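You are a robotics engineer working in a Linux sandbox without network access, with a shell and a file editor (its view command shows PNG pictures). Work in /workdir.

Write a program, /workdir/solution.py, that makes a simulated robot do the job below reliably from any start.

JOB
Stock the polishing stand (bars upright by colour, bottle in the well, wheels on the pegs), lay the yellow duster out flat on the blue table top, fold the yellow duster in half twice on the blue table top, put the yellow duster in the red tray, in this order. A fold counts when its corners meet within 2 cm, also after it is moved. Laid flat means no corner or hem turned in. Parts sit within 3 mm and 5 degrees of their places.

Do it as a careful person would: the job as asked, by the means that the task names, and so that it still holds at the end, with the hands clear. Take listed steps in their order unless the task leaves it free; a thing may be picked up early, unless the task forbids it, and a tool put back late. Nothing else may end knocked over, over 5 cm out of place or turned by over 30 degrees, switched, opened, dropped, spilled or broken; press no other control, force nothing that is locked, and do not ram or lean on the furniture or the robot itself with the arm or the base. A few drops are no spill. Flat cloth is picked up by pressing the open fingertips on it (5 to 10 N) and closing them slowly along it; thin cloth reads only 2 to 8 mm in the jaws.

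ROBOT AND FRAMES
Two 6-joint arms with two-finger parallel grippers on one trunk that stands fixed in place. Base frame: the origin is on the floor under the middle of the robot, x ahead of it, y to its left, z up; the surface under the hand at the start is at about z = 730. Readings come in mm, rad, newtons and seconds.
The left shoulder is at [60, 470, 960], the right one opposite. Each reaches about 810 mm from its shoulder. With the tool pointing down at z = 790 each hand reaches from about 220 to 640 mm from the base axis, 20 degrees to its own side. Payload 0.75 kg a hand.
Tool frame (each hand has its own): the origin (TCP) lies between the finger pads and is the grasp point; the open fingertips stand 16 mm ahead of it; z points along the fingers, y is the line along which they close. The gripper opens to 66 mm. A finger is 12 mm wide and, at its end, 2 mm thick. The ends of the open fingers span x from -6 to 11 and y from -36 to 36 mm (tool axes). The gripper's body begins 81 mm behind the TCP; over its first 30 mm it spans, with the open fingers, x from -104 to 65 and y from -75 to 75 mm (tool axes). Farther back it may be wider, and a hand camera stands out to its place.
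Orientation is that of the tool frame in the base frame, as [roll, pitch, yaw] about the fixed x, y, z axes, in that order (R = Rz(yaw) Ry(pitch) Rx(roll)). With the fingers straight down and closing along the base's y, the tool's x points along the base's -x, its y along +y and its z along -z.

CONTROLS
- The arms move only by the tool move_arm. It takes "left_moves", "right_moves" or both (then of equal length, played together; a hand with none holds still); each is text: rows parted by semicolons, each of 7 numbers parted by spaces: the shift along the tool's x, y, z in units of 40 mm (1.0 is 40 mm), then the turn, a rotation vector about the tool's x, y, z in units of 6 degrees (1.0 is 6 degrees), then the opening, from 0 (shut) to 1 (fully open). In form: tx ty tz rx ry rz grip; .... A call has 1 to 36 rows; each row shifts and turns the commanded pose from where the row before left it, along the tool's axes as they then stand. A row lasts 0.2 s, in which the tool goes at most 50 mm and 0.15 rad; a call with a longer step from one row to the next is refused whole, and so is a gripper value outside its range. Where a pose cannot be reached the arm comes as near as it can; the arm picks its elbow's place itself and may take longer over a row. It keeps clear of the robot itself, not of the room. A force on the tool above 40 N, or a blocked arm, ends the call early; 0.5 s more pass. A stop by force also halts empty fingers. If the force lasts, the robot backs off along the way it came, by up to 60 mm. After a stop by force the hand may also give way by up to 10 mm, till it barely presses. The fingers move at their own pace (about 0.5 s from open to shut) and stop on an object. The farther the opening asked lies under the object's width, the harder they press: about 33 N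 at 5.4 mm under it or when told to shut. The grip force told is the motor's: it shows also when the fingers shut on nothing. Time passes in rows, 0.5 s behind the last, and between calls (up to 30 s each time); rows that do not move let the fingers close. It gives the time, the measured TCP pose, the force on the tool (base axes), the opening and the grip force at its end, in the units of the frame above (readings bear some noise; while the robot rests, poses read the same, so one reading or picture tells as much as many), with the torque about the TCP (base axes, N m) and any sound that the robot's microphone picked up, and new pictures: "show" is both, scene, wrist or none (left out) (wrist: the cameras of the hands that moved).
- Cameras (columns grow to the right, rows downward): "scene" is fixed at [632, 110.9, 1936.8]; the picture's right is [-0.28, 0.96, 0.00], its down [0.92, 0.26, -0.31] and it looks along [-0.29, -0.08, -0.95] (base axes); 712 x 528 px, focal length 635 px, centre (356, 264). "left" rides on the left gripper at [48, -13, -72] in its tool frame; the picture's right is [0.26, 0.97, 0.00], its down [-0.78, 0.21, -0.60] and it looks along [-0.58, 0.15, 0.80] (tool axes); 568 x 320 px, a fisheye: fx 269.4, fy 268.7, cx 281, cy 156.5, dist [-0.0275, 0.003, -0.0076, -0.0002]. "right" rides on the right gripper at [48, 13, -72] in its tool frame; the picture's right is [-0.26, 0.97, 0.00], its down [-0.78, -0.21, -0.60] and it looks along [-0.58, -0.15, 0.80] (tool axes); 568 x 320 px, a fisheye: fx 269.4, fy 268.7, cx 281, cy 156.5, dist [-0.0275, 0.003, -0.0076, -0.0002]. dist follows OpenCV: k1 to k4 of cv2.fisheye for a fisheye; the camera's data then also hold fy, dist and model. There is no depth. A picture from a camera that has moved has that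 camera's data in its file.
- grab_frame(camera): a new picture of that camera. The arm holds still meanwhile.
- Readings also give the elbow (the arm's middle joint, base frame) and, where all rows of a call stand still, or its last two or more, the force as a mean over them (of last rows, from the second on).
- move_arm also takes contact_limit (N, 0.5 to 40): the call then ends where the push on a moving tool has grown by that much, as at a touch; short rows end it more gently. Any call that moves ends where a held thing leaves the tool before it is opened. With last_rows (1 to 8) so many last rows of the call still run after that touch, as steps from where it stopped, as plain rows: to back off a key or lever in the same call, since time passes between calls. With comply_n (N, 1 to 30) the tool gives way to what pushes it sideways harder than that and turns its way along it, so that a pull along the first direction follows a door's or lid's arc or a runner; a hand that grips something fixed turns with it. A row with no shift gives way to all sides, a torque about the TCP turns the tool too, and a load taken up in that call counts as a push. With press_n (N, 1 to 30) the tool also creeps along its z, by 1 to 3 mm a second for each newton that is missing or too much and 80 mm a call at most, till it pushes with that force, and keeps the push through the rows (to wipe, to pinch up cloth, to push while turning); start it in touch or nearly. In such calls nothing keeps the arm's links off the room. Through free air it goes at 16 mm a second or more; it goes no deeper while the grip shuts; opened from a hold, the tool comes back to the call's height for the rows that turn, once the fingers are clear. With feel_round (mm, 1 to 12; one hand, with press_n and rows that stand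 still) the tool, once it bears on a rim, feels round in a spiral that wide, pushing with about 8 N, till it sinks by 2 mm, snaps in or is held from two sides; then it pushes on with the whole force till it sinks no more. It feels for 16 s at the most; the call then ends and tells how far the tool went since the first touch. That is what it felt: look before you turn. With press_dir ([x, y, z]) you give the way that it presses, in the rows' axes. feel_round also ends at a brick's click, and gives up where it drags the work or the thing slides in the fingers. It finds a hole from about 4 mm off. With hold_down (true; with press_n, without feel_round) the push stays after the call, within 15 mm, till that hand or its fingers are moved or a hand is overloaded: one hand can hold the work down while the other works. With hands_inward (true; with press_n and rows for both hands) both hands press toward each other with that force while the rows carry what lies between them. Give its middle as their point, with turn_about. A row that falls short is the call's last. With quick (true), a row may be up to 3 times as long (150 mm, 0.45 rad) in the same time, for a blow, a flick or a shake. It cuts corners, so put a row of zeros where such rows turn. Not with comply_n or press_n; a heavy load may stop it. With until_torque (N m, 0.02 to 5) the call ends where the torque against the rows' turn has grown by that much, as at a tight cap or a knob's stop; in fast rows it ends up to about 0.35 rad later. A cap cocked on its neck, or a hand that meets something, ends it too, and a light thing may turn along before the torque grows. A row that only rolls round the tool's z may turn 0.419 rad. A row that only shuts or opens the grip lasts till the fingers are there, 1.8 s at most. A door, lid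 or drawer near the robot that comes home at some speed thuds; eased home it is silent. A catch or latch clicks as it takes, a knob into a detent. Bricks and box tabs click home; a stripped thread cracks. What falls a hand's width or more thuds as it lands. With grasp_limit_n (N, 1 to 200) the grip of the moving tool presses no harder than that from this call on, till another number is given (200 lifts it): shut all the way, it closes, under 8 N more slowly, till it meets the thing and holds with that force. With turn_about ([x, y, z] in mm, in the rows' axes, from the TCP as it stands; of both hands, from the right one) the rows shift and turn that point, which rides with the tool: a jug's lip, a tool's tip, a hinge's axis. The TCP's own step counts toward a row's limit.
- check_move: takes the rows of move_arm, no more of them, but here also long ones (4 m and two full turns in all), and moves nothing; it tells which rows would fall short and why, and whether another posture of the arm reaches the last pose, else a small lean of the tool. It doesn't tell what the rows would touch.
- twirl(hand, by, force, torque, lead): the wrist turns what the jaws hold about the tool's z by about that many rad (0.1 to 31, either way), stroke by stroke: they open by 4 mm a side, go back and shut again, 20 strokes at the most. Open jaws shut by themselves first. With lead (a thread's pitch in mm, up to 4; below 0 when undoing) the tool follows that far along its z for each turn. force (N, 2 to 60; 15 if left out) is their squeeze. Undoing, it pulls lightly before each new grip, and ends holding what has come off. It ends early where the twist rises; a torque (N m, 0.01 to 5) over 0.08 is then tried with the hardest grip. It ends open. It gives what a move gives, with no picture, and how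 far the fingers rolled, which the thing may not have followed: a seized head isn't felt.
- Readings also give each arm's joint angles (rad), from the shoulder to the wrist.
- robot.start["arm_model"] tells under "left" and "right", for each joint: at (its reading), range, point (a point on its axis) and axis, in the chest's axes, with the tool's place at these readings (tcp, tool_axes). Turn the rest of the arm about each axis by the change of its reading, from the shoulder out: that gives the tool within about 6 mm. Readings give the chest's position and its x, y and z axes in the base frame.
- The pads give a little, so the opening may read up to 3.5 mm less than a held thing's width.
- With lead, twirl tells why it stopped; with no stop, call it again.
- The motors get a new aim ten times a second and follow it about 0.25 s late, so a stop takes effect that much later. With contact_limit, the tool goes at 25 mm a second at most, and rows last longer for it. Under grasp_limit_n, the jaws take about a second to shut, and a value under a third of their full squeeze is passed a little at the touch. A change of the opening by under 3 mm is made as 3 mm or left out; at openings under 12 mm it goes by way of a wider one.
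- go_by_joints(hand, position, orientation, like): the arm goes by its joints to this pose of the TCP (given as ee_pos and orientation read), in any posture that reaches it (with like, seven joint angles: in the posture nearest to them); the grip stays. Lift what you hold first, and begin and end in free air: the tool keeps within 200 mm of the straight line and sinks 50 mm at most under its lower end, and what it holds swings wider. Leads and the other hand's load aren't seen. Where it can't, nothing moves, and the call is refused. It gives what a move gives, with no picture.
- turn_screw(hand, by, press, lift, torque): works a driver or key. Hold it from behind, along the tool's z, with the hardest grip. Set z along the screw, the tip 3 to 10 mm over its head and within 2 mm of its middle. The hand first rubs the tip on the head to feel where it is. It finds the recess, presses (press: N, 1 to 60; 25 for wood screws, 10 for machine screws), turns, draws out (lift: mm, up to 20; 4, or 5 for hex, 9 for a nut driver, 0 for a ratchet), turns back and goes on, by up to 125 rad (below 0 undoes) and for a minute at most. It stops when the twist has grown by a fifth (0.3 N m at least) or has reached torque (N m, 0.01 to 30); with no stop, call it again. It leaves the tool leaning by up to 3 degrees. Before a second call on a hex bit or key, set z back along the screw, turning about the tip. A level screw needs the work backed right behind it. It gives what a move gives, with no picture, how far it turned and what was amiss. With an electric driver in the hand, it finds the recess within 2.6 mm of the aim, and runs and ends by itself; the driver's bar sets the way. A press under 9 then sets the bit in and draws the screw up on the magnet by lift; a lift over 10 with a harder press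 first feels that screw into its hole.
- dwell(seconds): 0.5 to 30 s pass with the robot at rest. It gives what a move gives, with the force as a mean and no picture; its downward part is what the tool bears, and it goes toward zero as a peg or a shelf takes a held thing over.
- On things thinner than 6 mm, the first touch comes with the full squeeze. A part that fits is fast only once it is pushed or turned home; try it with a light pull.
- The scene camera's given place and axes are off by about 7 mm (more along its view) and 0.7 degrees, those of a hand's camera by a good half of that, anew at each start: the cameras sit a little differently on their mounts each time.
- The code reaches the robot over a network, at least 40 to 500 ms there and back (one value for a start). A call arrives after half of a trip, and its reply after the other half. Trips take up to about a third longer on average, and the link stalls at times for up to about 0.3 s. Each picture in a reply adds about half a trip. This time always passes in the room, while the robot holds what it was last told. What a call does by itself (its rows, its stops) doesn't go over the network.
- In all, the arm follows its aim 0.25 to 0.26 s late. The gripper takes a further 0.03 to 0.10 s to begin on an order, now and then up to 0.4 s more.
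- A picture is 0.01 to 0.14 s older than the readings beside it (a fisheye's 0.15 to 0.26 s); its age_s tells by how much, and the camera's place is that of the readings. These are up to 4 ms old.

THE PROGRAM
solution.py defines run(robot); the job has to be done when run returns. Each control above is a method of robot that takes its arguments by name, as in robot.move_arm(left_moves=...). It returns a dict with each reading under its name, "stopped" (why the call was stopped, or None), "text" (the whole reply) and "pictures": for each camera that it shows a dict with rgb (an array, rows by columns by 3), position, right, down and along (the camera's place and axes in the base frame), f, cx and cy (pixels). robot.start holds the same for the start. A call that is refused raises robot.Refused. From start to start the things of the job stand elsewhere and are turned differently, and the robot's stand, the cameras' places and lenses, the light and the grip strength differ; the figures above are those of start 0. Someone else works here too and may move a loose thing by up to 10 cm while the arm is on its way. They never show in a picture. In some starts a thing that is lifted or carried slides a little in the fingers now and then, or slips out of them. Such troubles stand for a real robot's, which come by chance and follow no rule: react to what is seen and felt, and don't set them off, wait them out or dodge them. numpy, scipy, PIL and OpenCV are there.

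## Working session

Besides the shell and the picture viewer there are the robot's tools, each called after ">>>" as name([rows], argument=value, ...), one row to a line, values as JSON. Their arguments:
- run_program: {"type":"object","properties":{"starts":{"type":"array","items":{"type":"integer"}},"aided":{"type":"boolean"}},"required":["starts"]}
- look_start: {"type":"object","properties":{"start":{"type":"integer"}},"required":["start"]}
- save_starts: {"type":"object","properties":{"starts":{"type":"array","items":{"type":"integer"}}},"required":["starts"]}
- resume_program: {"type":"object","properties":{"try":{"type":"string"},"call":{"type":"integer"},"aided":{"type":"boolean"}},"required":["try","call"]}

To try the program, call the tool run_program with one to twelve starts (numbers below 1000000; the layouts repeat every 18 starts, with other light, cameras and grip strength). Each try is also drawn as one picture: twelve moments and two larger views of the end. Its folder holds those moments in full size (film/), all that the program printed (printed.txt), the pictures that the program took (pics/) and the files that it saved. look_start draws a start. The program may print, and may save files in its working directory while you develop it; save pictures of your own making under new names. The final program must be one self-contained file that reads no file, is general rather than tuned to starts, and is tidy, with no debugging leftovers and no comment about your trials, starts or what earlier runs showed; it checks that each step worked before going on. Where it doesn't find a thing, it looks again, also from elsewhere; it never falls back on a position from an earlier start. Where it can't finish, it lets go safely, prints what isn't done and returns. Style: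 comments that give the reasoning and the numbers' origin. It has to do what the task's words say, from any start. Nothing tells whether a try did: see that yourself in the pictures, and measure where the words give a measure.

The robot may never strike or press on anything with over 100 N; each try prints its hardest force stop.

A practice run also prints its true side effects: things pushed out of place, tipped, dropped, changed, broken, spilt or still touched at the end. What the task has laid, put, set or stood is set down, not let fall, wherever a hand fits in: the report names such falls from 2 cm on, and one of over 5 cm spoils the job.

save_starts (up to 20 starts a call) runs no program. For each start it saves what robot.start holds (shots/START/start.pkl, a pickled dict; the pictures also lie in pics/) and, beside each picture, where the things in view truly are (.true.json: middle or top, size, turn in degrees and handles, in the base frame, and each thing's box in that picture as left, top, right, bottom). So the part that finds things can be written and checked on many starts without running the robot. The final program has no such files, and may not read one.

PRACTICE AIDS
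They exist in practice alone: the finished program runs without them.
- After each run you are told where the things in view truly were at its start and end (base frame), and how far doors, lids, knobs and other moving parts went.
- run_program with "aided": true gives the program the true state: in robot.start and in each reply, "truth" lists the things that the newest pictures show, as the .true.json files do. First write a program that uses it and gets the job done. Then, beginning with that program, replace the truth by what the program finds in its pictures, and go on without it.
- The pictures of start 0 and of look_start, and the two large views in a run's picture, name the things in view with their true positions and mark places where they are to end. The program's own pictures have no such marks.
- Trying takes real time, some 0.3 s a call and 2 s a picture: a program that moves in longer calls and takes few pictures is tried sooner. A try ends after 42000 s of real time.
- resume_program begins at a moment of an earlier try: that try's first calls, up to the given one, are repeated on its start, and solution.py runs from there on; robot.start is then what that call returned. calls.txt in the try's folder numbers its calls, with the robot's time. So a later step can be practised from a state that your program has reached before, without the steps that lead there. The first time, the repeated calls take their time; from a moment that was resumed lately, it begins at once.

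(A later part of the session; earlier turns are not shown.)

```bash
cd /workdir && cat src/60_hands.py src/70_duster.py src/90_job.py
```

```text
# ---------------------------------------------------------------- pinching and carrying cloth

PINCH = np.array([TIP_X, 0.0, TIP])     # where the fingertips meet, in the tool frame
SPAN = 36.0                             # the opening with which a pinch begins; from less the cloth slips out
PRESS = 6.0                             # N; with the joints' friction the fingertips then press about 9
TILTS = np.arange(-24, 79, 3) * DEG
# Corner points of what the hand has within the box of its body: bracket, rails, camera, wrist and fingers.
HAND_SHAPE = np.vstack([box_points(-104, 0, -42, 42, -111, -81), box_points(-28, 28, -75, 75, -111, -81),
                        box_points(30, 72, -34, 34, -110, -61), box_points(-45, 45, -45, 45, -260, -140),
                        box_points(-2, 9, -20, 20, TIP, TIP)])


class Lost(Exception):
    """A hand did not get the duster, or no longer has it."""


def tips_at(point, heading, lean=0.0, pitch=0.0, roll=0.0):
    """A hand with its fingertips at a point, and the ridge in its jaws along `heading`. The fingers swing from
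    straight down by `lean` along the ridge, which leaves the jaws level, and then by `pitch` to its left."""
    R = rot(pitch * rot_z(heading)[:, 0]) @ hand_turn(heading, lean) @ rot_z(-roll)
    return Pose(point - R @ PINCH, R)


def reaching(arm, point, heading, least=-np.inf, roll=0.0):
    """Such poses for each of the TILTS in the arm's plane, with no less lean than `least`."""
    off = bearing(arm, point) - heading
    leans = np.maximum(least, np.arcsin(np.sin(TILTS) * np.cos(off)))
    pitches = np.arctan(np.tan(TILTS) * np.sin(off))
    return [tips_at(point, heading, lean, pitch, roll) for lean, pitch in zip(leans, pitches)]


def least_lean(apart):
    """Hands that face each other have to lean apart by so much, or their brackets meet."""
    return min(36 * DEG, (255 - apart) * 0.22 * DEG)


def tips(arm):
    return arm.pose(PINCH)


def holding(arm):
    return 0.8 < arm.width < 16         # empty jaws read 0, a pinch of the duster 2 and more


def closing(span, step):
    """Openings, one for each row, that shut the jaws slowly. They take no small steps under 12 mm."""
    return np.r_[np.linspace(span, 13, int(span / step) - 1)[1:], 0, 0]


def angle_of(way):
    return np.arctan2(way[1], way[0])


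def left_of(way):
    return np.array([-way[1], way[0]])


def bearing(arm, point):
    """The heading from the shoulder to a point: leaning this way lengthens the reach most."""
    return angle_of(point[:2] - arm.shoulder[:2])


def skid(arm, point):
    """How far a hand slides outward as it presses there and its soft joints give: 5 mm at a reach of 650."""
    out = (point - arm.shoulder) * (1, 1, 0) / 650
    return 5.5 * out * norm(out)


def heading_of(pose):
    """The heading that a hand has when it is set upright by the shortest turn."""
    axis = np.cross(pose.R[:, 2], -UP)
    return angle_of(-rot(unit(axis) * np.arctan2(norm(axis), -pose.R[2, 2])) @ pose.R[:, 0])


def hands_gaps(lefts, rights):
    """The gap between the hands for each pair of these poses: the widest slab that fits between them."""
    yaw = angle_of(lefts[0](PINCH) - rights[0](PINCH))
    normals = np.array([(rot_z(yaw + turn * DEG) @ rot_y(tilt * DEG))[:, 0]
                        for turn in (-30, 0, 30) for tilt in range(-45, 46, 15)]).T
    left, right = (np.array([pose(HAND_SHAPE) for pose in poses]) @ normals for poses in (lefts, rights))
    return (left.min(1)[:, None] - right.max(1)).max(2)


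def forearm_gap(arm, pose, other):
    """How near the other hand, at its pose, is to the axis of this arm's forearm."""
    return norm(np.linspace(*arm.joints_at(arm.solve(pose)), 12)[:, None] - other(HAND_BODY)).min()


def paced(stations, speed):
    """One row of numbers for each row of a move through these stations."""
    lengths = np.r_[0, np.cumsum(norm(np.diff(stations, axis=0)) + 1e-3)]
    marks = lengths[-1] * np.r_[0, eased(lengths[-1] / speed)]
    return np.array([np.interp(marks, lengths, column) for column in np.transpose(stations)]).T


def flinging(end, way, start, run, length):
    """The points, one for each row, at which the fingertips fling out what hangs `length` below them, and lay it down.

    Let straight down, its lower end would as likely turn under as not. So the hands go along `way` for half of its
    swing, from `start` to `run` beyond the `end`, and drop as it whips out ahead of them. Then they draw it back, slowly
    lest it slide on. The numbers are those that opened the worst curled ends in a model of a hanging chain.
    """
    low = 0.54 * length
    swing = [(start, length + 40), (0.47 * start + 0.53 * run, length + 22), (run, length + 40), (run - 32, min(length, low + 122))]
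    drag = paced([(run - 46, low), (0.56 * (run - 46), 0.8 * low), (0.24 * (run - 46), 0.45 * low), (8, 24), (0, 9)], 28)
    return [at(end + step * way, height) for step, height in [*swing, *drag]]


class Pincher(Stocker):
    rolls = None                        # by how much each hand, as it pinched, was turned from facing the other

    def carried(self, arm, options, quick_rows):
        """A path through one of each row's poses: it tilts the hand as little and as smoothly as the reach and
        the things around allow. The first row of `options` is where the hand stands."""
        offs = np.array([rotvec(arm.pose.R @ pose.R.T) for pose in options[0]])
        first = np.argmin(norm(offs))
        columns, body = self.obstacles(), hand_points(8)
        change, calm_rows = np.abs(TILTS - TILTS[:, None]), len(options) - 1 - quick_rows
        totals, rows, choices, joints = 9 * change[first], [], [], []
        for k, poses in enumerate(options[1:], 1):
            askew = rot(offs[first] * max(0.0, 1 - k / max(12, 0.6 * calm_rows)))     # what the hand is turned otherwise goes out on the way
            rows.append([Pose(pose(PINCH) - askew @ pose.R @ PINCH, askew @ pose.R) for pose in poses])
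            joints.append(np.array([arm.solve(pose) for pose in rows[-1]]))
            rooms = np.minimum(joints[-1] - arm.low, arm.high - joints[-1]).min(1)
            gaps = np.array([min(columns.clearance(pose(body)), pose(HAND_BODY)[:, 2].min() - TABLE_Z) for pose in rows[-1]])
            steps = change + 99 * (change > (7 if k <= calm_rows else 19) * DEG)
            if k > calm_rows:           # a joint turns 0.4 rad in a row; for more, the row lasts longer
                steps = steps + 20 * (np.abs(joints[-1][:, None] - joints[-2]).max(2) - 0.36).clip(0)
            choices.append((totals + steps).argmin(1))
            totals = (totals + steps).min(1) + 0.3 * np.abs(TILTS) + 100 * (0.05 - rooms).clip(0) + 0.3 * (15 - gaps).clip(0)
        path, k = [], totals.argmin()
        for poses, choice in zip(rows[::-1], choices[::-1]):
            path.insert(0, poses[k])
            k = choice[k]
        gap, room = min(columns.clearance(pose(body)) for pose in path), min(arm.room(pose) for pose in path)  # dbg
        if gap < 8 or room < 0: note("CARRY TIGHT", arm.name, gap, room)  # dbg
        return path

    def carry(self, arm, points, heading=None, speed=22.0, fling=()):
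        """Take the fingertips through the points, and then through those of a `fling`, one in each row.
        By the last of the former the hand is turned to `heading`, or else in line with the arm."""
        points = paced([tips(arm), *points], speed)
        near, far = bearing(arm, points[0]), bearing(arm, points[-1])
        headings = np.linspace(near + wrap(heading_of(arm.pose) - near),
                               far + (0.0 if heading is None else wrap(heading - far)), len(points))
        rows = [*zip(points, headings), *((point, headings[-1]) for point in fling)]
        self.bear({arm: self.carried(arm, [reaching(arm, *row) for row in rows], len(fling))}, len(fling))

    def carry_both(self, middles, apart, speed=22.0, toe=0.0, fling=(), slope=0.0):
        """The same for the middle between both hands' fingertips. By the second point the hands are so far apart
        and side by side, the line between them rising to the left by the angle `slope`. With `toe` they turn
        the ends of what they hold away from the robot."""
        left, right = tips(self.left), tips(self.right)
        undone = np.maximum(0.0, 1 - np.arange(len(middles) + 1) / 2)
        yaws, spans = undone * wrap(angle_of(left - right) - np.pi / 2), apart + undone * (norm(left - right) - apart)
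        slopes = slope + undone * (np.arcsin(unit(left - right)[2]) - slope)
        stations = [*paced(np.c_[[(left + right) / 2, *middles], 200 * yaws, slopes, spans], speed),     # a turn counts 200 mm a rad
                    *((*point, 0.0, slope, apart) for point in fling)]
        paths = {arm: self.carried(arm, [
            reaching(arm, (x, y, z) + side * span / 2 * rot_z(turn / 200) @ (0, np.cos(rise), np.sin(rise)), turn / 200 - side * np.pi / 2,
                     least_lean(span), self.rolls[arm.name] - side * toe)
            for x, y, z, turn, rise, span in stations], len(fling))
            for arm, side in zip(self.arms, (1, -1))}
        gap = min(hands_gaps([a], [b]).min() for a, b in zip(*paths.values()))  # dbg
        if gap < 10: note("HANDS TIGHT", gap)  # dbg
        self.bear(paths, len(fling))

    def bear(self, paths, quick_rows=0):
        """Play paths, their last rows in a quick call, and make sure that the hands still hold."""
        count = len(next(iter(paths.values()))) - quick_rows
        for part, options in [(slice(count), {})] + [(slice(count, None), {"quick": True})] * (quick_rows > 0):
            if self.play({arm: path[part] for arm, path in paths.items()}, **options):
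                raise Lost
            self.check_hold(*paths)

    def check_hold(self, *arms):
        if not all(holding(arm) for arm in arms):
            raise Lost

    def pinch_options(self, arm, spot, along, turns, span):
        """(cost, pose) for the ways to pinch at a spot, with the ridge turned from the direction `along` by
        one of `turns`. Upright and unturned is best."""
        columns, points, ahead = self.obstacles(), hand_points(span), bearing(arm, spot)
        options = []
        for turn, flip in itertools.product(np.multiply(turns, DEG), (0, np.pi)):
            heading = angle_of(along) + turn + flip
            off = abs(wrap(heading - ahead))
            for lean in np.arange(-36, 37, 6) * DEG if off < 150 * DEG else ():
                pose = tips_at(at(spot, 0), heading, lean)
                if min(arm.room(pose), arm.room(hovering(pose, 75))) > 0.02:
                    gap = min(columns.clearance(pose(points)), columns.clearance(hovering(pose, 75)(points)))
                    if gap > 4:
                        options.append((1.5 * abs(lean) + lean ** 2 + abs(turn) + 0.25 * off - min(gap, 20) / 20, pose))
        return options

    def pinch_pose(self, arm, spot, along, turns=(0,), span=SPAN):
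        """The best of those poses, or None."""
        options = self.pinch_options(arm, spot, along, turns, span)
        return min(options, key=lambda option: option[0], default=(0, None))[1]

    def best_pair(self, lefts, rights):
        """Of both hands' options, the cheapest pair (cost, left pose, right pose) that leaves room between the
        hands, and with which the wrists can turn till the hands are side by side; or None."""
        if not lefts or not rights:
            return None
        turn = wrap(np.pi / 2 - angle_of(lefts[0][1](PINCH) - rights[0][1](PINCH)))
        costs = [np.array([cost + 99 * (abs(wrap(heading_of(pose) - bearing(arm, pose.p)) + turn) > 145 * DEG)
                           for cost, pose in options]) for arm, options in zip(self.arms, (lefts, rights))]
        lefts, rights = ([pose for _, pose in options] for options in (lefts, rights))
        totals = costs[0][:, None] + costs[1] + 99 * (hands_gaps(lefts, rights) < 15) + abs(turn) / 2
        for i, k in zip(*np.unravel_index(totals.argsort(axis=None), totals.shape)):
            if totals[i, k] > 50 or abs(turn) > 112 * DEG:
                return None
            # Closer than 65 mm the robot takes the arms to meet.
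            if min(forearm_gap(self.left, lefts[i], rights[k]), forearm_gap(self.right, rights[k], lefts[i])) > 70:
                return totals[i, k], lefts[i], rights[k]
        return None

    def pinch_both(self, left, right, span=SPAN, together=False):
        """Pinch at both poses, the nearer one first, since the other arm reaches over it. Returns their distance.

        Closing `together`, both hands press before either draws the duster out of shape.
        """
        facing = angle_of(left(PINCH) - right(PINCH))
        self.rolls = {"left": heading_of(left) - facing - np.pi, "right": heading_of(right) - facing}
        for arm, pose in sorted(zip(self.arms, (left, right)), key=lambda pair: pair[1].p[0]):
            if together:
                self.touch(arm, pose.moved(-skid(arm, pose.p)), span, PRESS)
            else:
                self.pinch(arm, pose, span)
        if together:
            # Meanwhile they draw apart a little, or the ridge between them would come out crooked.
            rows = {arm: [(side * 0.6 * rot_z(facing)[:, 0], np.zeros(3), width, arm.side) for width in closing(span, 5)]
                    for arm, side in zip(self.arms, (1, -1))}
            if self.send(rows, {"grasp_limit_n": 200}):
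                self.hold_still({arm: 0 for arm in self.arms}, 2)       # the ridge shifting in the jaws can stop them
            note("pinched both", self.left.width, self.right.width)
            self.check_hold(*self.arms)
        return norm(tips(self.left) - tips(self.right))

    def touch(self, arm, pose, span, force):
        """Come down on the table at a pose, the fingers `span` apart."""
        if pose is None:
            raise Lost
        self.fly(arm, hovering(pose, 75), opening=span)
        self.go(arm, hovering(pose, 18), speed=15)
        self.play({arm: [pose.raised(9)]})
        self.press(arm, force, 8)
        note("pressed", arm.name, tips(arm), arm.pose.p - pose.p, arm.force, "heading", heading_of(pose) / DEG, "lean", np.arccos(min(1, -pose.R[2, 2])) / DEG)

    def stroke(self, arm, path, widths, force):
        """Go through a path on the table while the fingertips keep pressing."""
        self.play({arm: path}, {arm: widths}, pressing=True, press_n=force, press_dir=list(arm.aim_R.T @ -UP), grasp_limit_n=200)

    def pinch(self, arm, pose, span=SPAN):
        """Press the open fingertips on the table at a pose and close them."""
        self.touch(arm, pose, span, PRESS)
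        widths = closing(span, 6)
        self.stroke(arm, [arm.pose] * len(widths), widths, PRESS)
        note("pinched", arm.name, arm.pose.p - pose.p, arm.force, arm.width)
        self.check_hold(arm)

    def let_go(self, *arms):
        self.hold_still({arm: 24.0 for arm in arms}, 2)
        self.play({arm: line(arm.pose, hovering(arm.pose, FLIGHT), 15) for arm in arms})
< truncated lines 266-370 >
...e opposite hem lies before the robot.

        If the held hem faces the robot, this turns the duster over, and that hem is laid back on top of it.
        """
        apart, y, length = self.take_hem(hem, grip)
        end = np.array([self.bed[0] + SIDE / 2, y])
        start = max(0.0, end[0] - self.farthest + 30)
        while start < 80 and not self.within_reach(at(end - start * X, length + 40), apart):
            start += 5
        points = flinging(end, -X, start, 205, length)
        limit = end[0] - (0 if away else 95)
        while len(points) > 5 and not (points[-1][0] <= limit and self.within_reach(points[-1], apart)
                                       and self.within_reach(at(points[-1], 14), apart) | (not away)):
            points.pop()
        x, height = points[-1][0], points[-1][2] - TABLE_Z
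        rest = [(x, 14)] if away else [(x, 0.7 * height), (x - 20, 0.4 * height), (x - 55, 26), (x - 80, 13)]
        note("run", start, apart, x, height)
        if height > 14:
            points += list(paced([points[-1], *(at((x, y), height) for x, height in rest)], 24))[1:]
        self.true_hem = X
        self.fling(points, apart)

    def facing(self, cloth, hem):
        """The turn, and the place for the duster's middle, that bring a hem before both hands; or None."""
        angle = -angle_of(hem.inward)
        outline, ends = ((points - cloth.middle) @ rot_z(angle)[:2, :2].T for points in (cloth.outline, np.array([hem.start, hem.end])))
        near = self.bed[0] - SIDE / 2 + 8 if hem.length > LONG_GRIP else PLATFORM_X + 135     # close hands lean apart
        goal = np.array([min(near - ends[0, 0], self.farthest + 10 - outline[:, 0].max()), self.lane[0] + 28 - outline[:, 1].min()])
        reach = norm(goal + ends - self.right.shoulder[:2]).min()
        fits = goal[1] + outline[:, 1].max() < self.lane[1] + 10 and reach < 665 and abs(angle) < 75 * DEG    # more crumples it
        return (angle, goal) if fits and (abs(angle) > 10 * DEG or norm(goal - cloth.middle) > 12) else None

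    def slide(self, cloth, angle, goal):
        """Press both open fingertips on the duster's middle, and turn and shift it on the table."""
        arm, parts = self.left, eased(max(abs(angle) / 0.09, norm(goal - cloth.middle) / 8))
        heading = bearing(arm, (goal + cloth.middle) / 2) - angle / 2
        for lean in np.array([0, 9, -9, 18, -18, 27, 36]) * DEG:
            path = [tips_at(at(cloth.middle + part ** 2 * (goal - cloth.middle), 0), heading + part * angle, lean)
                    for part in [0, *parts]]
            if min(arm.room(pose) for pose in [hovering(path[0], 75), *path]) > 0.02:
                break
        note("SLIDE", angle / DEG, cloth.middle, goal, lean / DEG)
        self.touch(arm, path[0], FULL_OPEN, 4)
        self.stroke(arm, [pose.raised(arm.pose.p[2] - path[0].p[2]) for pose in path[1:]], FULL_OPEN, 4)
        self.go(arm, hovering(arm.pose, FLIGHT), speed=15)
        self.true_hem = X

    def trail(self, cloth, deeper, repeats):
        """Hang the duster from one of its tips, which untangles it, and lay it out from there."""
        # It folds most easily along its threads, and those run with the hems.
        places = [(-corner.inward, [(corner.point + (HEM_END + deeper) * leg + (HEM_DEPTH + deeper) * unit(other - other @ leg * leg), leg)
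                                    if corner.angle > 70 * DEG else (corner.inside(28 + deeper), leg)
                                    for leg, other in itertools.permutations(corner.legs)])
                  for corner in sorted(cloth.corners(), key=lambda corner: -corner.chance)]
        skip = max(0, repeats - 1) % 3          # taken by the same tip again, it falls the same way
        places = places[skip:] + places[:skip]
        for arm, (out, spots) in itertools.product(self.arms, places + [(X, [(cloth.middle, X), (cloth.middle, Y)])]):
            options = [option for spot, way in spots for option in self.pinch_options(arm, spot, way, (-10, 0, 10), SPAN + deeper)]
            if options:
                break
        # The tip is to go in front, and the wrist has to be able to turn it there.
        turn = self.trail_course() - angle_of(out)
        pose = min(options, key=lambda option: option[0] + abs(wrap(heading_of(option[1]) + turn + 45 * DEG)), default=(0, None))[1]
        self.pinch(arm, pose, SPAN + deeper)
        if arm is self.left:
            self.lay_trail(-45 * DEG + np.clip(wrap(heading_of(pose) + turn + 45 * DEG), -0.8, 0.8))
        else:                           # only fetch it
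            self.carry(arm, [tips(arm) + 380 * UP, at(self.bed - (60, 60), 380)])

    def trail_course(self):
        return max(42 * DEG, np.arccos(min(1.0, (self.farthest - 75 - PLATFORM_X - 130) / TRAIL)))

    def lay_trail(self, heading):
        """Lay what the left hand holds from the near right to the far left. What hangs lowest is always one of
        the duster's own corners, and that comes to lie before both hands."""
        arm, way = self.left, rot_z(self.trail_course())[:2, 0]
        end = np.array([PLATFORM_X + 130, self.bed[1] - 145]) + TRAIL * way
        start, *points = flinging(end, -way, TRAIL - 240, TRAIL - 10, TRAIL + 15)
        self.carry(arm, [at(tips(arm), max(200, tips(arm)[2] - TABLE_Z)), start - 40 * UP, start], heading, fling=points)
        self.let_go(arm)
        self.true_hem = X

    def pinning(self, point, level, way, width, step):
        """The pose with one fingertip at a point and the other `width` away along `way`, lower by `step`.
        Without that step the hand has the axes `level`."""
        R = rot(np.arctan(step / max(width, 25)) * np.cross(UP, np.r_[way, 0])) @ level
        return Pose(point - R @ PINCH + R[:, 1] * np.sign(R[:2, 1] @ way) * width / 2, R)

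    def unroll(self, spot, way, lead, thickness, turns=(0, -15, 15)):
        """Set the shut jaws down `lead` mm before a spot and slide them there. Then one fingertip pins the duster,
        and the other, a layer higher, strokes on along `way`."""
        options = [(*option, arm) for arm in self.arms
                   for option in self.pinch_options(arm, spot + 33 * way, left_of(way), turns, FULL_OPEN)]
        for _, level, arm in sorted(options, key=lambda option: option[0]):
            along = unit(level.R[:2, 1]) * np.sign(level.R[:2, 1] @ way)
            pin = spot + 25 * (way - along)
            first, last = (self.pinning(at(point, thickness), level.R, along, 0, -LAYER) for point in (pin - lead * along, pin))
            if min(arm.room(first), arm.room(hovering(first, 75))) > 0.02:
                self.park(self.other(arm))
                self.fly(arm, hovering(first, 75), opening=0)
                self.go(arm, first.raised(4), last.raised(4), speed=10)
                self.press(arm, 4, 4 + thickness)
                pin, widths = tips(arm), np.linspace(13, FULL_OPEN, 11)
                self.stroke(arm, [self.pinning(pin, level.R, along, width, -LAYER) for width in widths], widths, 4)
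                note("unroll", arm.name, pin - (0, 0, 730), tips(arm) - pin)
                self.go(arm, hovering(arm.pose, FLIGHT), speed=15)
                return
        note("unroll out of reach")

    def iron(self, cloth, corners):
        """Open corners that are turned onto the duster."""
        middle = cloth.quad().mean(0)
        for corner in corners:
            out, short = unit(corner - middle), norm(cloth.nearest(corner) - corner)
            note("IRON", corner, short)
            # The corner's tip lies twice as far in as its fold.
            self.unroll(corner - (2 * short + 15) * out, out, 0, LAYER, range(-45, 46, 15))

    def put_down(self, arm):
        """Lay what one hand holds on the duster's place, clear of stand and tray, and let go."""
        end = self.bed - (SIDE / 2 - 30, 95)
        try:
            if holding(arm) and tips(arm)[2] > TABLE_Z + 60:
                if arm is self.left:
                    return self.lay_trail(None)
                self.carry(arm, [at(end + step * X, height) for step, height in ((190, 300), (120, 220), (20, 60), (0, 12))],
                           heading_of(arm.pose))
        except Lost:
            pass
        self.let_go(arm)

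    def release(self):
        """Put down whatever the hands hold, and take them out of the picture. The left has more reach and goes last."""
        if holding(self.left) and self.right.width < 16:
            self.let_go(self.right)
            self.park(self.right)
        for arm in sorted(self.arms, key=holding):
            if arm.width < 16:
                self.put_down(arm)
            self.park(arm)

    def likely_hems(self, cloth, last, sheet):
        """The hems worth pinching after the lay `last`, the most promising first."""
        opened = cloth.area > OPEN_SHARE * SIDE ** 2
        # Where that lay should have left a true hem, it may look less like one.
        trust = {"O": 0.6, "F": 0.6, "W": 0.2}.get(last, 0.0)
        # If the duster has come out short, the hem that was held is the one that lies turned in.
        suspect = opened and last in ("W", "L") and not (sheet and cloth.frame()[2][0] > SIDE - 8)

        def merit(hem):
            place = -1 if suspect and hem.inward[0] > 0.7 else hem.inward @ (self.true_hem * (not suspect, 1))
            return 2 * place + 4 * hem.chance + 3 * hem.whole + min(hem.length, SIDE - 10) / 12 - max(hem.doubt, 2.5)

        # On an open duster any long hem is a better bet than to begin anew.
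        hems = [hem for hem in (cloth.sides() if sheet else cloth.hems()) if opened and hem.length > LONG_GRIP
                or hem.chance + trust * (hem.inward @ self.true_hem > 0.5) > 0.58]
        return sorted(hems, key=merit, reverse=True)

    def next_move(self, cloth, done):
        """A letter for the move that the duster needs next, and that move. `done` has the letters so far:
        Trail, Walk along a part of a hem, Lay by a whole hem, Forward, Over, Iron, Rotate, and ! where one failed."""
        failures, share = done[-6:].count("!"), cloth.area / SIDE ** 2
        lays = "".join(letter for letter in done.split("T")[-1] if letter in "WLFO")
        opened, turned, deeper = share > OPEN_SHARE, lays.endswith(("O", "F")), 3.0 * (failures % 3)
        anew = "T", lambda: self.trail(cloth, 2 * deeper, done[len(done.rstrip("T!")):].count("T"))
        # A duster that lies double passes for a smaller one, and a lay by its corners only clamps the layers.
        doubled = lays.endswith("LL") and not opened
        if not (done or opened) or doubled or len(lays) + failures >= (14 if opened or turned else 7 if share > 0.6 else 4):
            return anew
        sheet = share > 0.85 and cloth.square()
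        if (sheet or turned) and not done.endswith("I"):
            corners = [corner for corner, short in zip(cloth.quad(), cloth.shortfalls())
                       if BLUNT <= short < 45 and (sheet or corner[0] < cloth.middle[0])]
            if corners:
                return "I", lambda: self.iron(cloth, corners)
        # A corner that ironing hasn't opened is turned under. If a fling doesn't free it, it has to come on top.
        since = done.replace("O", "T").split("T")[-1]
        over = sheet and since.count("LI") + since.count("WI") > 1
        hems = self.likely_hems(cloth, lays[-1:], sheet)
        for hem in hems:
            for away, exact in itertools.product((False, True), (True, False) if hem.whole else (False,)):
                if away and not (hem.whole or opened and hem.length > LONG_GRIP + 2 * HEM_END):
                    continue
                grip = self.hem_grip(cloth, hem, exact, deeper, away)
                if grip and (away or over):
                    return "F" if away else "O", lambda: self.lay_forward(hem, grip, away)
                if grip:
                    return "L" if hem.whole else "W", lambda: self.lay_back(hem, grip)
                if hem.whole and not exact and hem.inward[0] > 0.8 and not done.endswith("R") and self.facing(cloth, hem):
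                    return "R", lambda: self.slide(cloth, *self.facing(cloth, hem))
        for hem in hems if "R" not in done[-2:] else ():
            if self.facing(cloth, hem):
                return "R", lambda: self.slide(cloth, *self.facing(cloth, hem))
        return anew

    def spread(self):
        """Lay the duster out flat. Returns its outline.

        Trailed, it shows a corner with a stretch of its hems. Held there and at a point of one hem, it hangs
        with that corner's other hem free, and so that shows whole when it is laid. By that it is laid out.
        """
        done = ""
        while self.moves_left > 0:
            self.moves_left -= 1
            try:
                cloth = self.duster()
                cloth_truth(self, "SPREAD?")
                note("RECT", cloth.frame()[2], cloth.shortfalls(), cloth.area ** .5, [(round(float(k.doubt), 1), round(float(k.chance), 1)) for k in cloth.corners() if k.doubt < 4.5], [(round(h.length), h.whole) for h in cloth.hems()])
                self.done = done  # dbg
                checkpoint(self)
                # A corner that has been ironed open stands up a little, and so looks shorter.
                if cloth.flat(BLUNT + 4 * done.endswith("I")):
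                    note("FLAT")
                    return cloth
                letter, move = self.next_move(cloth, done)
                done += letter
                note("DOING", done)
                move()
            except Lost:
                done += "!"
                note("LOST", done, [l.split(", in ")[1] for l in traceback.format_exc().split("\n") if ", in " in l][1:])
            self.release()
        raise Failed("the duster could not be laid out flat")
# ---------------------------------------------------------------- the job

def see_to_stand(world):
    """Stock the stand. Returns what isn't done."""
    try:
        world.stock()
    except Failed as reason:
        world.park()
        return [str(reason)]
    return []


def see_to_duster(world):
    """Spread, fold and stow the duster, anew if a fold comes out untidy. Returns what isn't done."""
    try:
        while not world.fold_and_stow(world.spread()):
            pass
    except (Failed, Lost):
        return ["the duster is not folded twice and in the tray"]
    return []


def run(robot):
    world = Folder(robot)
    try:
        world.calibrate()
        if not any(world.find_tray(world.look()) for _ in range(3)):
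            raise Failed("the tray was not found")
        see_to_stand(world)
        # The duster has been swung about beside the stand, so that is checked once more in the end.
        undone = see_to_duster(world) + see_to_stand(world)
    except (Failed, robot.Refused) as reason:
        undone = ["the job: %s" % reason]
    for words in undone:
        print("Not done:", words)
```

```bash
cd /workdir && cat src/55_cloth.py; cat dev/main_g.py; cat dev/main_k5.py; cat b.sh; cat build.py
```

```text
# ---------------------------------------------------------------- seeing the duster

SIDE = 292.0                            # of the square duster, measured in pictures of it lying flat
STEP = 2.0
BLUNT = 10.0                            # a corner that stays so far inside the square is turned in
SHORTEST_HEM = 85.0                     # on less there is no room for both hands


def cross(a, b):
    return a[..., 0] * b[..., 1] - a[..., 1] * b[..., 0]


def meeting(first, second):
    """Where two lines, a point and a direction each, cross."""
    (a, u), (b, v) = first, second
    return a + u * cross(b - a, v) / (cross(u, v) + 1e-9)


class Corner:
    """A point of the outline with the directions of the two borders that leave it."""

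    def __init__(self, point, legs, bow, view):
        self.point, self.legs = point, legs
        self.inward = unit(legs[0] + legs[1])
        self.angle = np.arccos(np.clip(legs[0] @ legs[1], -1, 1))
        # How unlike the duster's own corner it is, whose hems run straight and at a right angle: 1 to 2 for those.
        self.doubt = abs(self.angle - np.pi / 2) / (10 * DEG) + bow / 2
        # Folds make corners too, but mostly blunt ones, and their bulges are unevenly lit.
        grid = np.array([(a, b, 1) for a in range(5, 50, 3) for b in range(5, 50, 3) if a + b < 62], float)
        shade = np.log(view.colours(view.project(grid @ [[*legs[0], 0], [*legs[1], 0], at(point, 2)]), 0.5)[:, :2].mean(1) + 4)
        uneven = np.std(shade - grid @ np.linalg.lstsq(grid, shade, rcond=None)[0])
        self.chance = 1 / (1 + np.exp(max(0.0, self.angle - np.pi / 2) / (10 * DEG)) * (uneven / 0.06) ** 1.6)

    @property
    def clean(self):
        return self.doubt < 3.3

    def inside(self, depth):
        return self.point + depth * self.inward


class Hem:
    """A straight stretch of the outline from a corner on; a whole one ends at the next corner."""

    def __init__(self, start, end, side, whole, chance=1.0, doubt=0.0):
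        self.start, self.end, self.whole, self.chance, self.doubt = start, end, whole, chance, doubt
        self.way, self.length = unit(end - start), norm(end - start)
        self.inward = side * left_of(self.way)


class Cloth:
    """The duster's outline on the table, counterclockwise, with a point every STEP mm."""

    def __init__(self, view, blob, height):
        self.view = view
        contours = cv2.findContours(blob.astype(np.uint8), cv2.RETR_EXTERNAL, cv2.CHAIN_APPROX_NONE)[0]
        pixels = gaussian_filter1d(max(contours, key=len)[:, 0].astype(float), 1.0, axis=0, mode="wrap")
        pixels = self.on_edge(pixels)
        points = view.lift(pixels, height)[:, :2]
        if cross(points, np.roll(points, -1, 0)).sum() < 0:
            points = points[::-1]
        along = np.r_[0, np.cumsum(norm(points - np.roll(points, -1, 0)))]
        self.outline = np.array([np.interp(np.arange(0, along[-1], STEP), along[:-1], axis) for axis in points.T]).T
        self.area = cross(points, np.roll(points, -1, 0)).sum() / 2
        self.middle = view.lift(mask_pixels(blob).mean(0), height)[:2]
        pixels = view.project(np.c_[self.outline, np.full(len(self.outline), TABLE_Z + height)])
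        columns, rows = np.rint(pixels).astype(int).T
        self.free = view.shows(pixels) & grown(view.clear, -3)[rows.clip(0, blob.shape[0] - 1),
                                                               columns.clip(0, blob.shape[1] - 1)]

    def on_edge(self, pixels):
        """Move border pixels to where the colour is half way from yellow to its surroundings."""
        along = unit(np.roll(pixels, -2, 0) - np.roll(pixels, 2, 0))
        normals, offsets = np.c_[-along[:, 1], along[:, 0]], np.arange(-3, 3.1, 0.5)
        yellow = self.view.colours(pixels[:, None] + offsets[:, None] * normals[:, None]) @ (1.0, 0.3, -1.0)
        change = np.diff(yellow, axis=1) ** 2
        shift = change @ (offsets[1:] - 0.25) / (change.sum(1) + 1e-6)
        return pixels + gaussian_filter1d(shift, 1.0, mode="wrap")[:, None] * normals

    def corners(self):
        """The outline's convex bends, sharpest first."""
        points, span = self.outline, int(30 / STEP)
        back, ahead = unit(np.roll(points, span, 0) - points), unit(np.roll(points, -span, 0) - points)
        angles = np.arctan2(cross(ahead, back), np.sum(ahead * back, 1)) % (2 * np.pi)
        found = []
        for k in np.argsort(angles):
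            around = np.arange(k - span, k + span + 1) % len(points)
            if angles[k] > 140 * DEG or angles[around].min() < angles[k] or not self.free[around[5:-5]].all():
                continue
            lines, bow = [], 0.0
            for side in (1, -1):
                leg = (k + side * np.arange(int(8 / STEP), int(60 / STEP))) % len(points)
                leg = points[leg[self.free[leg]]] if self.free[leg].sum() > 8 else points[leg]
                axes = np.linalg.svd(leg - leg.mean(0))[2]
                lines.append((leg.mean(0), axes[0] * np.sign(axes[0] @ (leg.mean(0) - points[k]))))
                bow = max(bow, np.abs((leg - leg.mean(0)) @ axes[1]).max())
            meet = meeting(*lines)
            blunt = norm(meet - points[k])
            found.append(Corner(meet if blunt < 8 else points[k], (lines[0][1], lines[1][1]), max(bow, blunt / 3), self.view))
        return found

    def hems(self):
        """The straight stretches of the outline that begin at a corner."""
        corners, found = [corner for corner in self.corners() if corner.doubt < 4.5], []
        for corner, side in itertools.product(corners, (1, -1)):
            first = np.argmin(norm(self.outline - corner.point))
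            indices = (first + side * np.arange(int((SIDE + 24) / STEP))) % len(self.outline)
            run = self.outline[indices] - corner.point
            for k in range(len(run) - 1, int(SHORTEST_HEM / STEP), -1):
                way, length = unit(run[k]), norm(run[k])
                if (np.abs(cross(run[:k], way)).max() < 4 + length / 30 and way @ corner.legs[side < 0] > np.cos(20 * DEG)
                        and length > SHORTEST_HEM and self.free[indices[:k]].mean() > 0.8):
                    partners = [other for other in corners if norm(other.point - corner.point - run[k]) < 28
                                and norm(other.point - corner.point) > SIDE - 30]
                    if not partners or partners[0].chance < corner.chance:
                        found.append(Hem(corner.point, corner.point + run[k], side, False, corner.chance, corner.doubt))
                    if partners and side > 0:
                        # A fold across the duster has two square corners as well, so a whole hem is less sure.
                        other = partners[0]
                        chance = np.sort([corner.chance, other.chance]) @ (0.3, 0.7) - 0.15
                        found.append(Hem(corner.point, other.point, side, True, chance, max(corner.doubt, other.doubt)))
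                    break
        return found

    def rectangle(self):
        """Corners of the rectangle along whose sides most of the outline runs, counterclockwise."""
        points = self.outline[self.free]
        (x, y), size, angle = cv2.minAreaRect(points.astype(np.float32))

        def misses(v):
            local = np.abs((points - v[:2]) @ rot_z(v[2])[:2, :2])
            return (local - v[3:]).max(1)

        v = least_squares(misses, [x, y, angle * DEG, size[0] / 2, size[1] / 2], loss="cauchy",
                          f_scale=2.0, x_scale=[1, 1, 0.01, 1, 1]).x
        return v[:2] + (v[3:] * [(1, 1), (-1, 1), (-1, -1), (1, -1)]) @ rot_z(v[2])[:2, :2].T

    def frame(self):
        """That rectangle's middle, the direction of its sides that point away from the robot, and its depth and width."""
        corners = self.rectangle()
        sides = np.roll(corners, -1, 0) - corners
        k = np.argmax(unit(sides)[:, 0])
        return corners.mean(0), unit(sides[k]), norm(sides[[k, k - 1]])

    def chord(self, point, way, half_width=12.0):
        """The middle and the length of the cloth's extent along `way` through a point."""
        offsets = self.outline - point
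        along = offsets[np.abs(cross(offsets, way)) < half_width] @ way
        if not along.min(initial=0) < 0 < along.max(initial=0):
            raise Lost
        back, front = np.median(along[along < 0]), np.median(along[along > 0])
        return point + (back + front) / 2 * way, front - back

    def edge(self, point, way, half_width):
        """Where that extent ends."""
        middle, length = self.chord(point, way, half_width)
        return middle + length / 2 * way

    def nearest(self, point):
        return self.outline[np.argmin(norm(self.outline - point))]

    def square(self):
        """Whether the whole square shows, its corners perhaps turned in."""
        return np.abs(sides_of(self.rectangle()) - SIDE).max() < 22

    def quad(self):
        """Where the hems would meet if they ran straight on at each corner of that rectangle."""
        corners, meets = self.rectangle(), []
        for k, corner in enumerate(corners):
            lines = []
            for other in corners[[k - 1, k - 3]]:
                way, offsets = unit(other - corner), self.outline - corner
                along, aside = offsets @ way, cross(way, offsets)
                near = (np.abs(aside) < 25) & (along > 30) & (along < 150)
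                fit = least_squares(lambda v: v[0] + v[1] * along[near] / 100 - aside[near], [0, 0], loss="cauchy").x if near.any() else (0, 0)
                lines.append((corner + fit[0] * left_of(way), way + fit[1] / 100 * left_of(way)))
            meets.append(meeting(*lines))
        return np.array(meets)

    def shortfalls(self):
        """How far the outline stays from each of those points."""
        return np.array([norm(self.outline - corner).min() for corner in self.quad()])

    def sides(self):
        """The hems of that square, less what is turned in at their ends."""
        corners, trims = self.quad(), [1.4 * short * (short > BLUNT) for short in self.shortfalls().clip(0, 35)]
        ways = unit(corners - np.roll(corners, 1, 0))
        return [Hem(corners[k - 1] + trims[k - 1] * ways[k], corners[k] - trims[k] * ways[k], 1, True,
                    1 - 0.6 * (trims[k - 1] > 0) - 0.6 * (trims[k] > 0)) for k in range(4)]

    def flat(self, blunt):
        return (self.area > 0.96 * SIDE ** 2 and np.abs(sides_of(self.rectangle()) - SIDE).max() < 14
                and self.shortfalls().max() < blunt)

    def folded(self, length):
        """Whether the outline is a neat rectangle, half the duster's side by `length`. A fold's bend takes up to 5 mm,
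        and layers that miss each other by 2 cm add 1 cm or more."""
        size = np.sort(self.frame()[2])
        excess = size - (SIDE / 2, length)
        return -11 < excess.min() and excess.max() < 10 and self.area > 0.93 * size.prod() and self.shortfalls().max() < 18


def sides_of(corners):
    return norm(corners - np.roll(corners, -1, 0))


def cloth_in(view, height=2.0):
    """The duster as a picture shows it, taken to lie so high over the table; None if it doesn't show."""
    # The arms are known only roughly by their poses. Better, all that is neither duster nor table hides something.
    known, view.clear = view.clear, np.ones_like(view.clear)
    yellow, (u, v) = view.painted("yellow"), (view.chroma - view.reference).transpose(2, 0, 1)
    view.clear = known | grown(grown(yellow | (v - u > -0.2) & (view.light > 22), 2), -2)
    found = blobs(grown(grown(yellow, 2), -2), 300)
    return Cloth(view, found[0], height) if found else None
import resource
PEEK = True
LIMIT = 62 * 60
_next = Spreader.next_move
def _limited(self, cloth, done):
    if time.time() - _STATE['w0'] > LIMIT: raise Failed('time')
    return _next(self, cloth, done)
Spreader.next_move = _limited
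_stow = Folder.fold_and_stow
def _random(self, cloth):
    rng = np.random.default_rng()
    K.update(span=int(rng.choice([44, 50])), off=int(rng.choice([0, 2])), low=26, tension=int(rng.choice([-3, 2])), spy=True)
    note('PARAMS', K['span'], K['off'], K['tension'])
    return _stow(self, cloth)
Folder.fold_and_stow = _random
def run(robot):
    path = resumed(robot)
    w = restore(Folder, robot, path) if path else Folder(Spy(robot))
    try:
        if not path:
            w.calibrate(); w.find_tray(w.look()); note('STOCKED', see_to_stand(w)); checkpoint(w)
        note('bed', w.bed, 'RSS', resource.getrusage(0).ru_maxrss // 1024)
        w.moves_left = 200
        while time.time() - _STATE['w0'] < LIMIT - 12 * 60:
            note('DUSTER', see_to_duster(w))
        note('STAND', see_to_stand(w), 'RSS', resource.getrusage(0).ru_maxrss // 1024)
    except Exception:
        note(traceback.format_exc())
def run(robot):
    w = restore(Folder, robot, resumed(robot))
    try:
        job = queued(); cloth = rel(w, 'start')
        exec(job, globals(), dict(w=w, c=cloth))
    except Exception:
        note(traceback.format_exc()[-260:])
#!/bin/sh
cat dev/exp.py dev/folds.py dev/$1.py > /tmp/main.py && python3 build.py /tmp/main.py
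import sys,glob,re
parts=sorted(glob.glob('/workdir/src/*.py'))
txt='\n\n'.join(open(p).read().strip('\n')+'\n' for p in parts)
open('/workdir/dev/lib.py','w').write(txt)
if len(sys.argv)>1:
    txt+='\n\n'+open('/workdir/dev/debug.py').read()+'\n\n'+open(sys.argv[1]).read()
else:
    txt='\n'.join(l for l in txt.split('\n') if not (l.endswith('# dbg') or re.match(r'\s*(note|cloth_truth|checkpoint|spy_corner)\(',l)))
    compile(txt,'solution','exec')
open('/workdir/solution.py','w').write(txt)
```

```bash
cd /workdir && sed -n 1,108p src/70_duster.py; cat dev/debug.py
```

```text
# ---------------------------------------------------------------- spreading the duster
#
# The duster keeps a crease wherever it is bent back sharply. So a corner that may be turned in is never
# pinched, and the piece in the jaws, which can't turn over, always goes in front when the duster is laid.

X, Y = np.eye(2)
# A hem is pinched with one finger on the bare table, so that no strip is left over that could turn under.
HEM_DEPTH, HEM_END = SPAN / 2 - 3.5, 15.0
HANG = SIDE - 14                        # of the duster below two such pinches
TRAIL = SIDE * 2 ** 0.5 - 28            # and below one such pinch
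LAYER = 2.5                             # the duster's thickness
LONG_GRIP = 185.0                       # hands farther apart than this lean little, and hold most of a hem
OPEN_SHARE = 0.72                       # a duster that covers more of its area can't be lying double
TOE = 15 * DEG                          # bows the hanging duster so that its lower corners point away from the robot


class Spreader(Pincher):
    true_hem = X                        # the direction from the hem that the last lay left free, into the duster
    moves_left = 90                     # it takes about ten to spread it, but luck varies widely

    @property
    def lane(self):
        """From where to where along y the table is free between stand and tray."""
        return self.stand(box_points(*STAND_BOX))[:, 1].max(), self.tray(TRAY)[:, 1].min()

    @property
    def bed(self):
        """The middle of the duster's place: in that lane, as near as platform and table allow."""
        near = max(PLATFORM_X + 84, self.table.p[0] - TABLE_HALF[0] + 20)
        # The right arm runs out of reach when the table stands far to the left, so keep to the stand's side.
        return np.array([near + SIDE / 2, min(self.lane[0] + SIDE / 2 + 34, np.mean(self.lane))])

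    @property
    def farthest(self):
        """How far ahead the fingertips may go, for the rails on the wall."""
        return self.table.p[0] + TABLE_HALF[0] - 46

    def duster(self, height=2.0):
        """The duster's outline in a new picture from above."""
        for _ in range(3):
            view = self.look()
            cloth = cloth_in(view, height)
            if cloth:
                self.find_tray(view)
                return cloth
        raise Lost

    def within_reach(self, middle, apart, toe=0.0):
        """Whether both hands, side by side, can hold the duster so far apart about this point."""
        columns, body = self.obstacles(), hand_points(8)
        return all(any(arm.room(pose) > 0.08 and columns.clearance(pose(body)) > 10 and pose(HAND_BODY)[:, 2].min() > TABLE_Z + 15
                       for pose in reaching(arm, middle + side * apart / 2 * np.r_[Y, 0], -side * np.pi / 2,
                                            least_lean(apart), self.rolls[arm.name] - side * toe))
                   for arm, side in zip(self.arms, (1, -1)))

    def hem_grip(self, cloth, hem, exact, deeper=0.0, away=False):
        """Both hands' poses as far apart on a hem as they can get, or None. With the hands side by side the
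        hem faces the robot, or else `away` from it. An `exact` grip has both corners with the ridges along the hem."""
        stations = [HEM_END, hem.length - HEM_END]
        if not exact:
            stations += [station for trim in (20, 45, 70) for station in (HEM_END + trim, hem.length - HEM_END - trim)
                         if hem.length - trim > LONG_GRIP + 2 * HEM_END]
        options, grips = {}, []
        for arm, station in itertools.product(self.arms, stations):
            at_corner = station < 30 or hem.whole and station > hem.length - 30
            spot = cloth.nearest(hem.start + station * hem.way) + (HEM_DEPTH + deeper) * hem.inward
            turns = (-10, 0, 10) if exact else (-10, 0, 10, 80, 90, 100) if at_corner else (-20, -10, 0, 10, 20, 70, 90, 110)
            options[arm, station] = self.pinch_options(arm, spot, hem.way, turns, SPAN)
        for left, right in itertools.permutations(stations, 2):
            if (abs(left - right) > min(LONG_GRIP, hem.length - 2 * HEM_END - 1)
                    and (cross(hem.inward, hem.way) * (left - right) < 0) == away):
                pair = self.best_pair(options[self.left, left], options[self.right, right])
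                if pair:
                    grips.append((pair[0] - abs(left - right) / 20, *pair[1:]))
        return min(grips, key=lambda grip: grip[0])[1:] if grips else None

    def take_hem(self, hem, grip):
        """Pinch a hem. Returns how far apart to hold the hands, the y for their middle that keeps the duster
        in its lane, and how long it hangs."""
        note("HEM", hem.start, hem.end, hem.chance, hem.doubt)
        apart = self.pinch_both(*grip) - 5
        spare = max(0.0, SIDE - 2 * HEM_END - apart)        # of the held hem, beyond the second hand
        corner_right = norm(tips(self.right)[:2] - hem.start) < hem.length / 2
        self.true_hem = X if spare > 0.8 * SIDE or hem.whole else Y if corner_right else -Y
        return apart, self.bed[1] - spare * (0.45 if corner_right else 0.0), np.hypot(HANG, 0.7 * spare)

    def fling(self, points, apart, toe=0.0):
        """Lift what both hands hold to the first of the points, take it through the others and let go."""
        here, start = (tips(self.left) + tips(self.right))[:2] / 2, points[0]
        via = at((2 * here + start[:2]) / 3, 0.5 * (start[2] - TABLE_Z))
        self.carry_both([via, start - 45 * UP, start], apart, toe=toe, fling=points[1:])
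        self.let_go(*self.arms)

    def lay_back(self, hem, grip):
        """Take the duster by a hem that faces the robot, and lay it on its place from the far edge to the near one."""
        apart, y, length = self.take_hem(hem, grip)
        end, toe = np.array([self.bed[0] - SIDE / 2 + 30, y]), TOE * (apart > LONG_GRIP)
        run = min(265.0, self.farthest - 70 - end[0])
        while run > 200 and not self.within_reach(at(end + run * X, length + 40), apart, toe):
            run -= 5
        note("run", run, apart)
        self.fling(flinging(end, X, run - 230, run, length), apart, toe)

    def lay_forward(self, hem, grip, away):
        """Take the duster by a hem and lay it so that the opposite hem lies before the robot.

        If the held hem faces the robot, this turns the duster over, and that hem is laid back on top of it.
        """
import pickle, time, traceback
np.set_printoptions(suppress=True, precision=1, linewidth=220)
_OUT = open('out.txt', 'w')
_STATE = {'n': 0, 't': 0, 'log': [], 'w0': time.time()}
def note(*words):
    print('[%d %.0fs %.0fw]' % (_STATE['n'], _STATE['t'], time.time() - _STATE['w0']), *[('%.2f' % w if isinstance(w, float) else w) for w in words], file=_OUT, flush=True)
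class Spy:
    def __init__(s, robot): s.r = robot; s.start = robot.start; s.Refused = robot.Refused; s.truth = robot.start.get('truth')
    def __getattr__(s, name):
        def call(**k):
            r = getattr(s.r, name)(**k); _STATE['n'] += 1; _STATE['t'] = r.get('time', _STATE['t'])
            if r.get('truth'): s.truth = r['truth']
            s.last = r
            if r.get('stopped'): note('STOP', r['stopped'][:70])
            ex = [l for l in r['text'].split('\n') if not l.startswith(('time', 'left_', 'right_', 'chest', 'left joints', 'right joints', 'taken', 'stopped', 'stops so far'))]
            if ex: note('TEXT', ' / '.join(ex)[:200])
            return r
        return call
_look = World.look
def _spy_look(self, arm=None):
    v = _look(self, arm)
    d = dict(rgb=v.rgb.astype(np.uint8), lens=v.lens.__dict__, p=v.pose.p, R=v.pose.R, clear=np.packbits(v.clear), ref=v.reference, name=arm.name if arm else 'scene',
             truth=getattr(self.robot, 'truth', None), hands={a.name: (a.pose.p, a.pose.R, a.width) for a in self.arms}, given={k: self.given[k] + self.errors[k] for k in ('stand', 'table') if k in self.given})
    pickle.dump(d, open('v%03d.pkl' % _STATE['n'], 'wb'))
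    v.number = _STATE['n']
    return v
World.look = _spy_look
def save_world(w, f='world.pkl'):
    pickle.dump(dict(errors=w.errors, given={k: (v.p, v.R) if isinstance(v, Pose) else v for k, v in w.given.items()}, refs=w.references), open(f, 'wb'))
class _P(pickle.Pickler):
    def persistent_id(s, o):
        if isinstance(o, Pose): return ('Pose', o.p, o.R)
        if isinstance(o, Part): return ('Part', o.colour, o.pose.p, o.pose.R)
        if isinstance(o, Arm): return ('Arm', o.name)
        if isinstance(o, (View, Matches, Spy)): return ('none',)
        return None
def checkpoint(w, tag=''):
    note('CHECKPOINT', tag)
    d = {k: v for k, v in w.__dict__.items() if k not in ('robot', 'sightings', 'left', 'right', 'arms')}
    _P(open('ck%03d.pkl' % _STATE['n'], 'wb')).dump(dict(w=d, arms={a.name: a.__dict__ for a in w.arms}, n=_STATE['n'], truth=w.robot.truth))
def restore(cls, robot, path):
    w = cls.__new__(cls); w.robot = Spy(robot); w.left = Arm.__new__(Arm); w.right = Arm.__new__(Arm); w.arms = (w.left, w.right); w.sightings = []
    class U(pickle.Unpickler):
        def persistent_load(s, i): return Pose(i[1], i[2]) if i[0] == 'Pose' else getattr(w, i[1]) if i[0] == 'Arm' else Part(i[1], Pose(i[2], i[3])) if i[0] == 'Part' else None
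    d = U(open(path, 'rb')).load(); w.__dict__.update(d['w'])
    for k, v in d['arms'].items(): getattr(w, k).__dict__.update(v)
    _STATE['n'] = d['n']
    if not w.robot.truth: w.robot.truth = d['truth']
    return w
def resumed(robot):
    """The checkpoint, of those named in dev/resume.txt, that fits the state in which this run begins."""
    if robot.start['time'] < 0.5: return None
    class U(pickle.Unpickler):
        def persistent_load(s, i): return i
    def miss(path):
        d = U(open(path, 'rb')).load()
        return sum(norm(d['arms'][n]['read_pose'][1] - robot.start[n + '_ee_pos']) for n in ('left', 'right'))
    paths = ['/workdir/runs/' + l.strip() for l in open('/workdir/dev/resume.txt') if l.strip()]
    best = min(paths, key=miss); note('resumed', best, miss(best))
    return best
def true(w, name): return [t for t in (w.robot.truth or []) if t['name'] == name]
def cloth_truth(w, tag=''):
    if tag in ('tent', 'sheet', 'laid') or tag.endswith('!'): w.look()
    t = true(w, 'yellow duster')
    if not t: note(tag, 'no cloth truth'); return None
    c = np.array(t[0]['own_corners']); c[:, 2] -= 730
    note(tag, 'CLOTH', c.astype(int).tolist(), 'top', t[0]['top_z'] - 730, 'open', t[0].get('lies_open'))
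    return c
def report(w, tag, cloth, ok=None):
    t = true(w, 'yellow duster'); m, ahead, size = cloth.frame()
    words = [np.round(size), 'short %d' % cloth.shortfalls().max(), 'fill %.3f' % (cloth.area / size.prod()), round(angle_of(ahead) / DEG), ok]
    if t:
        t = t[0]; c = np.array(t['own_corners']) - (0, 0, 730)
        local = np.c_[(c[:, :2] - m) @ np.array([ahead, left_of(ahead)]).T, c[:, 2]]
        gaps = [(round(norm(c[i] - c[j])), round(norm((c[i] - c[j])[:2]))) for i in range(4) for j in range(i) if norm(c[i] - c[j]) < 120]
        words = [np.round(local).astype(int).tolist(), 'top', round(t['top_z'] - 730), 'GAP', gaps if len(gaps) < 3 else np.max(gaps, 0)] + words
    note('=', tag, *words); checkpoint(w)
    if ok and PEEK and tag == 'even_out':
        a = w.right; corner = m - size[0] / 2 * ahead - size[1] / 2 * left_of(ahead); ns = []; cols = w.obstacles()
        for back, z in ((45, 14), (5, 26)):
            way = rot_z(55 * DEG)[:2, 0]; pose = tips_at(at(corner - back * way, z), 55 * DEG, 36 * DEG)
            if a.room(pose) > 0.02 and cols.clearance(pose(hand_points(66))) > 8:
                w.fly(a, pose.raised(40), opening=66); w.go(a, pose); ns.append(w.look(a).number); w.go(a, pose.raised(100))
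        note('SURVEY', tag, ns); w.park()
PEEK = False
```

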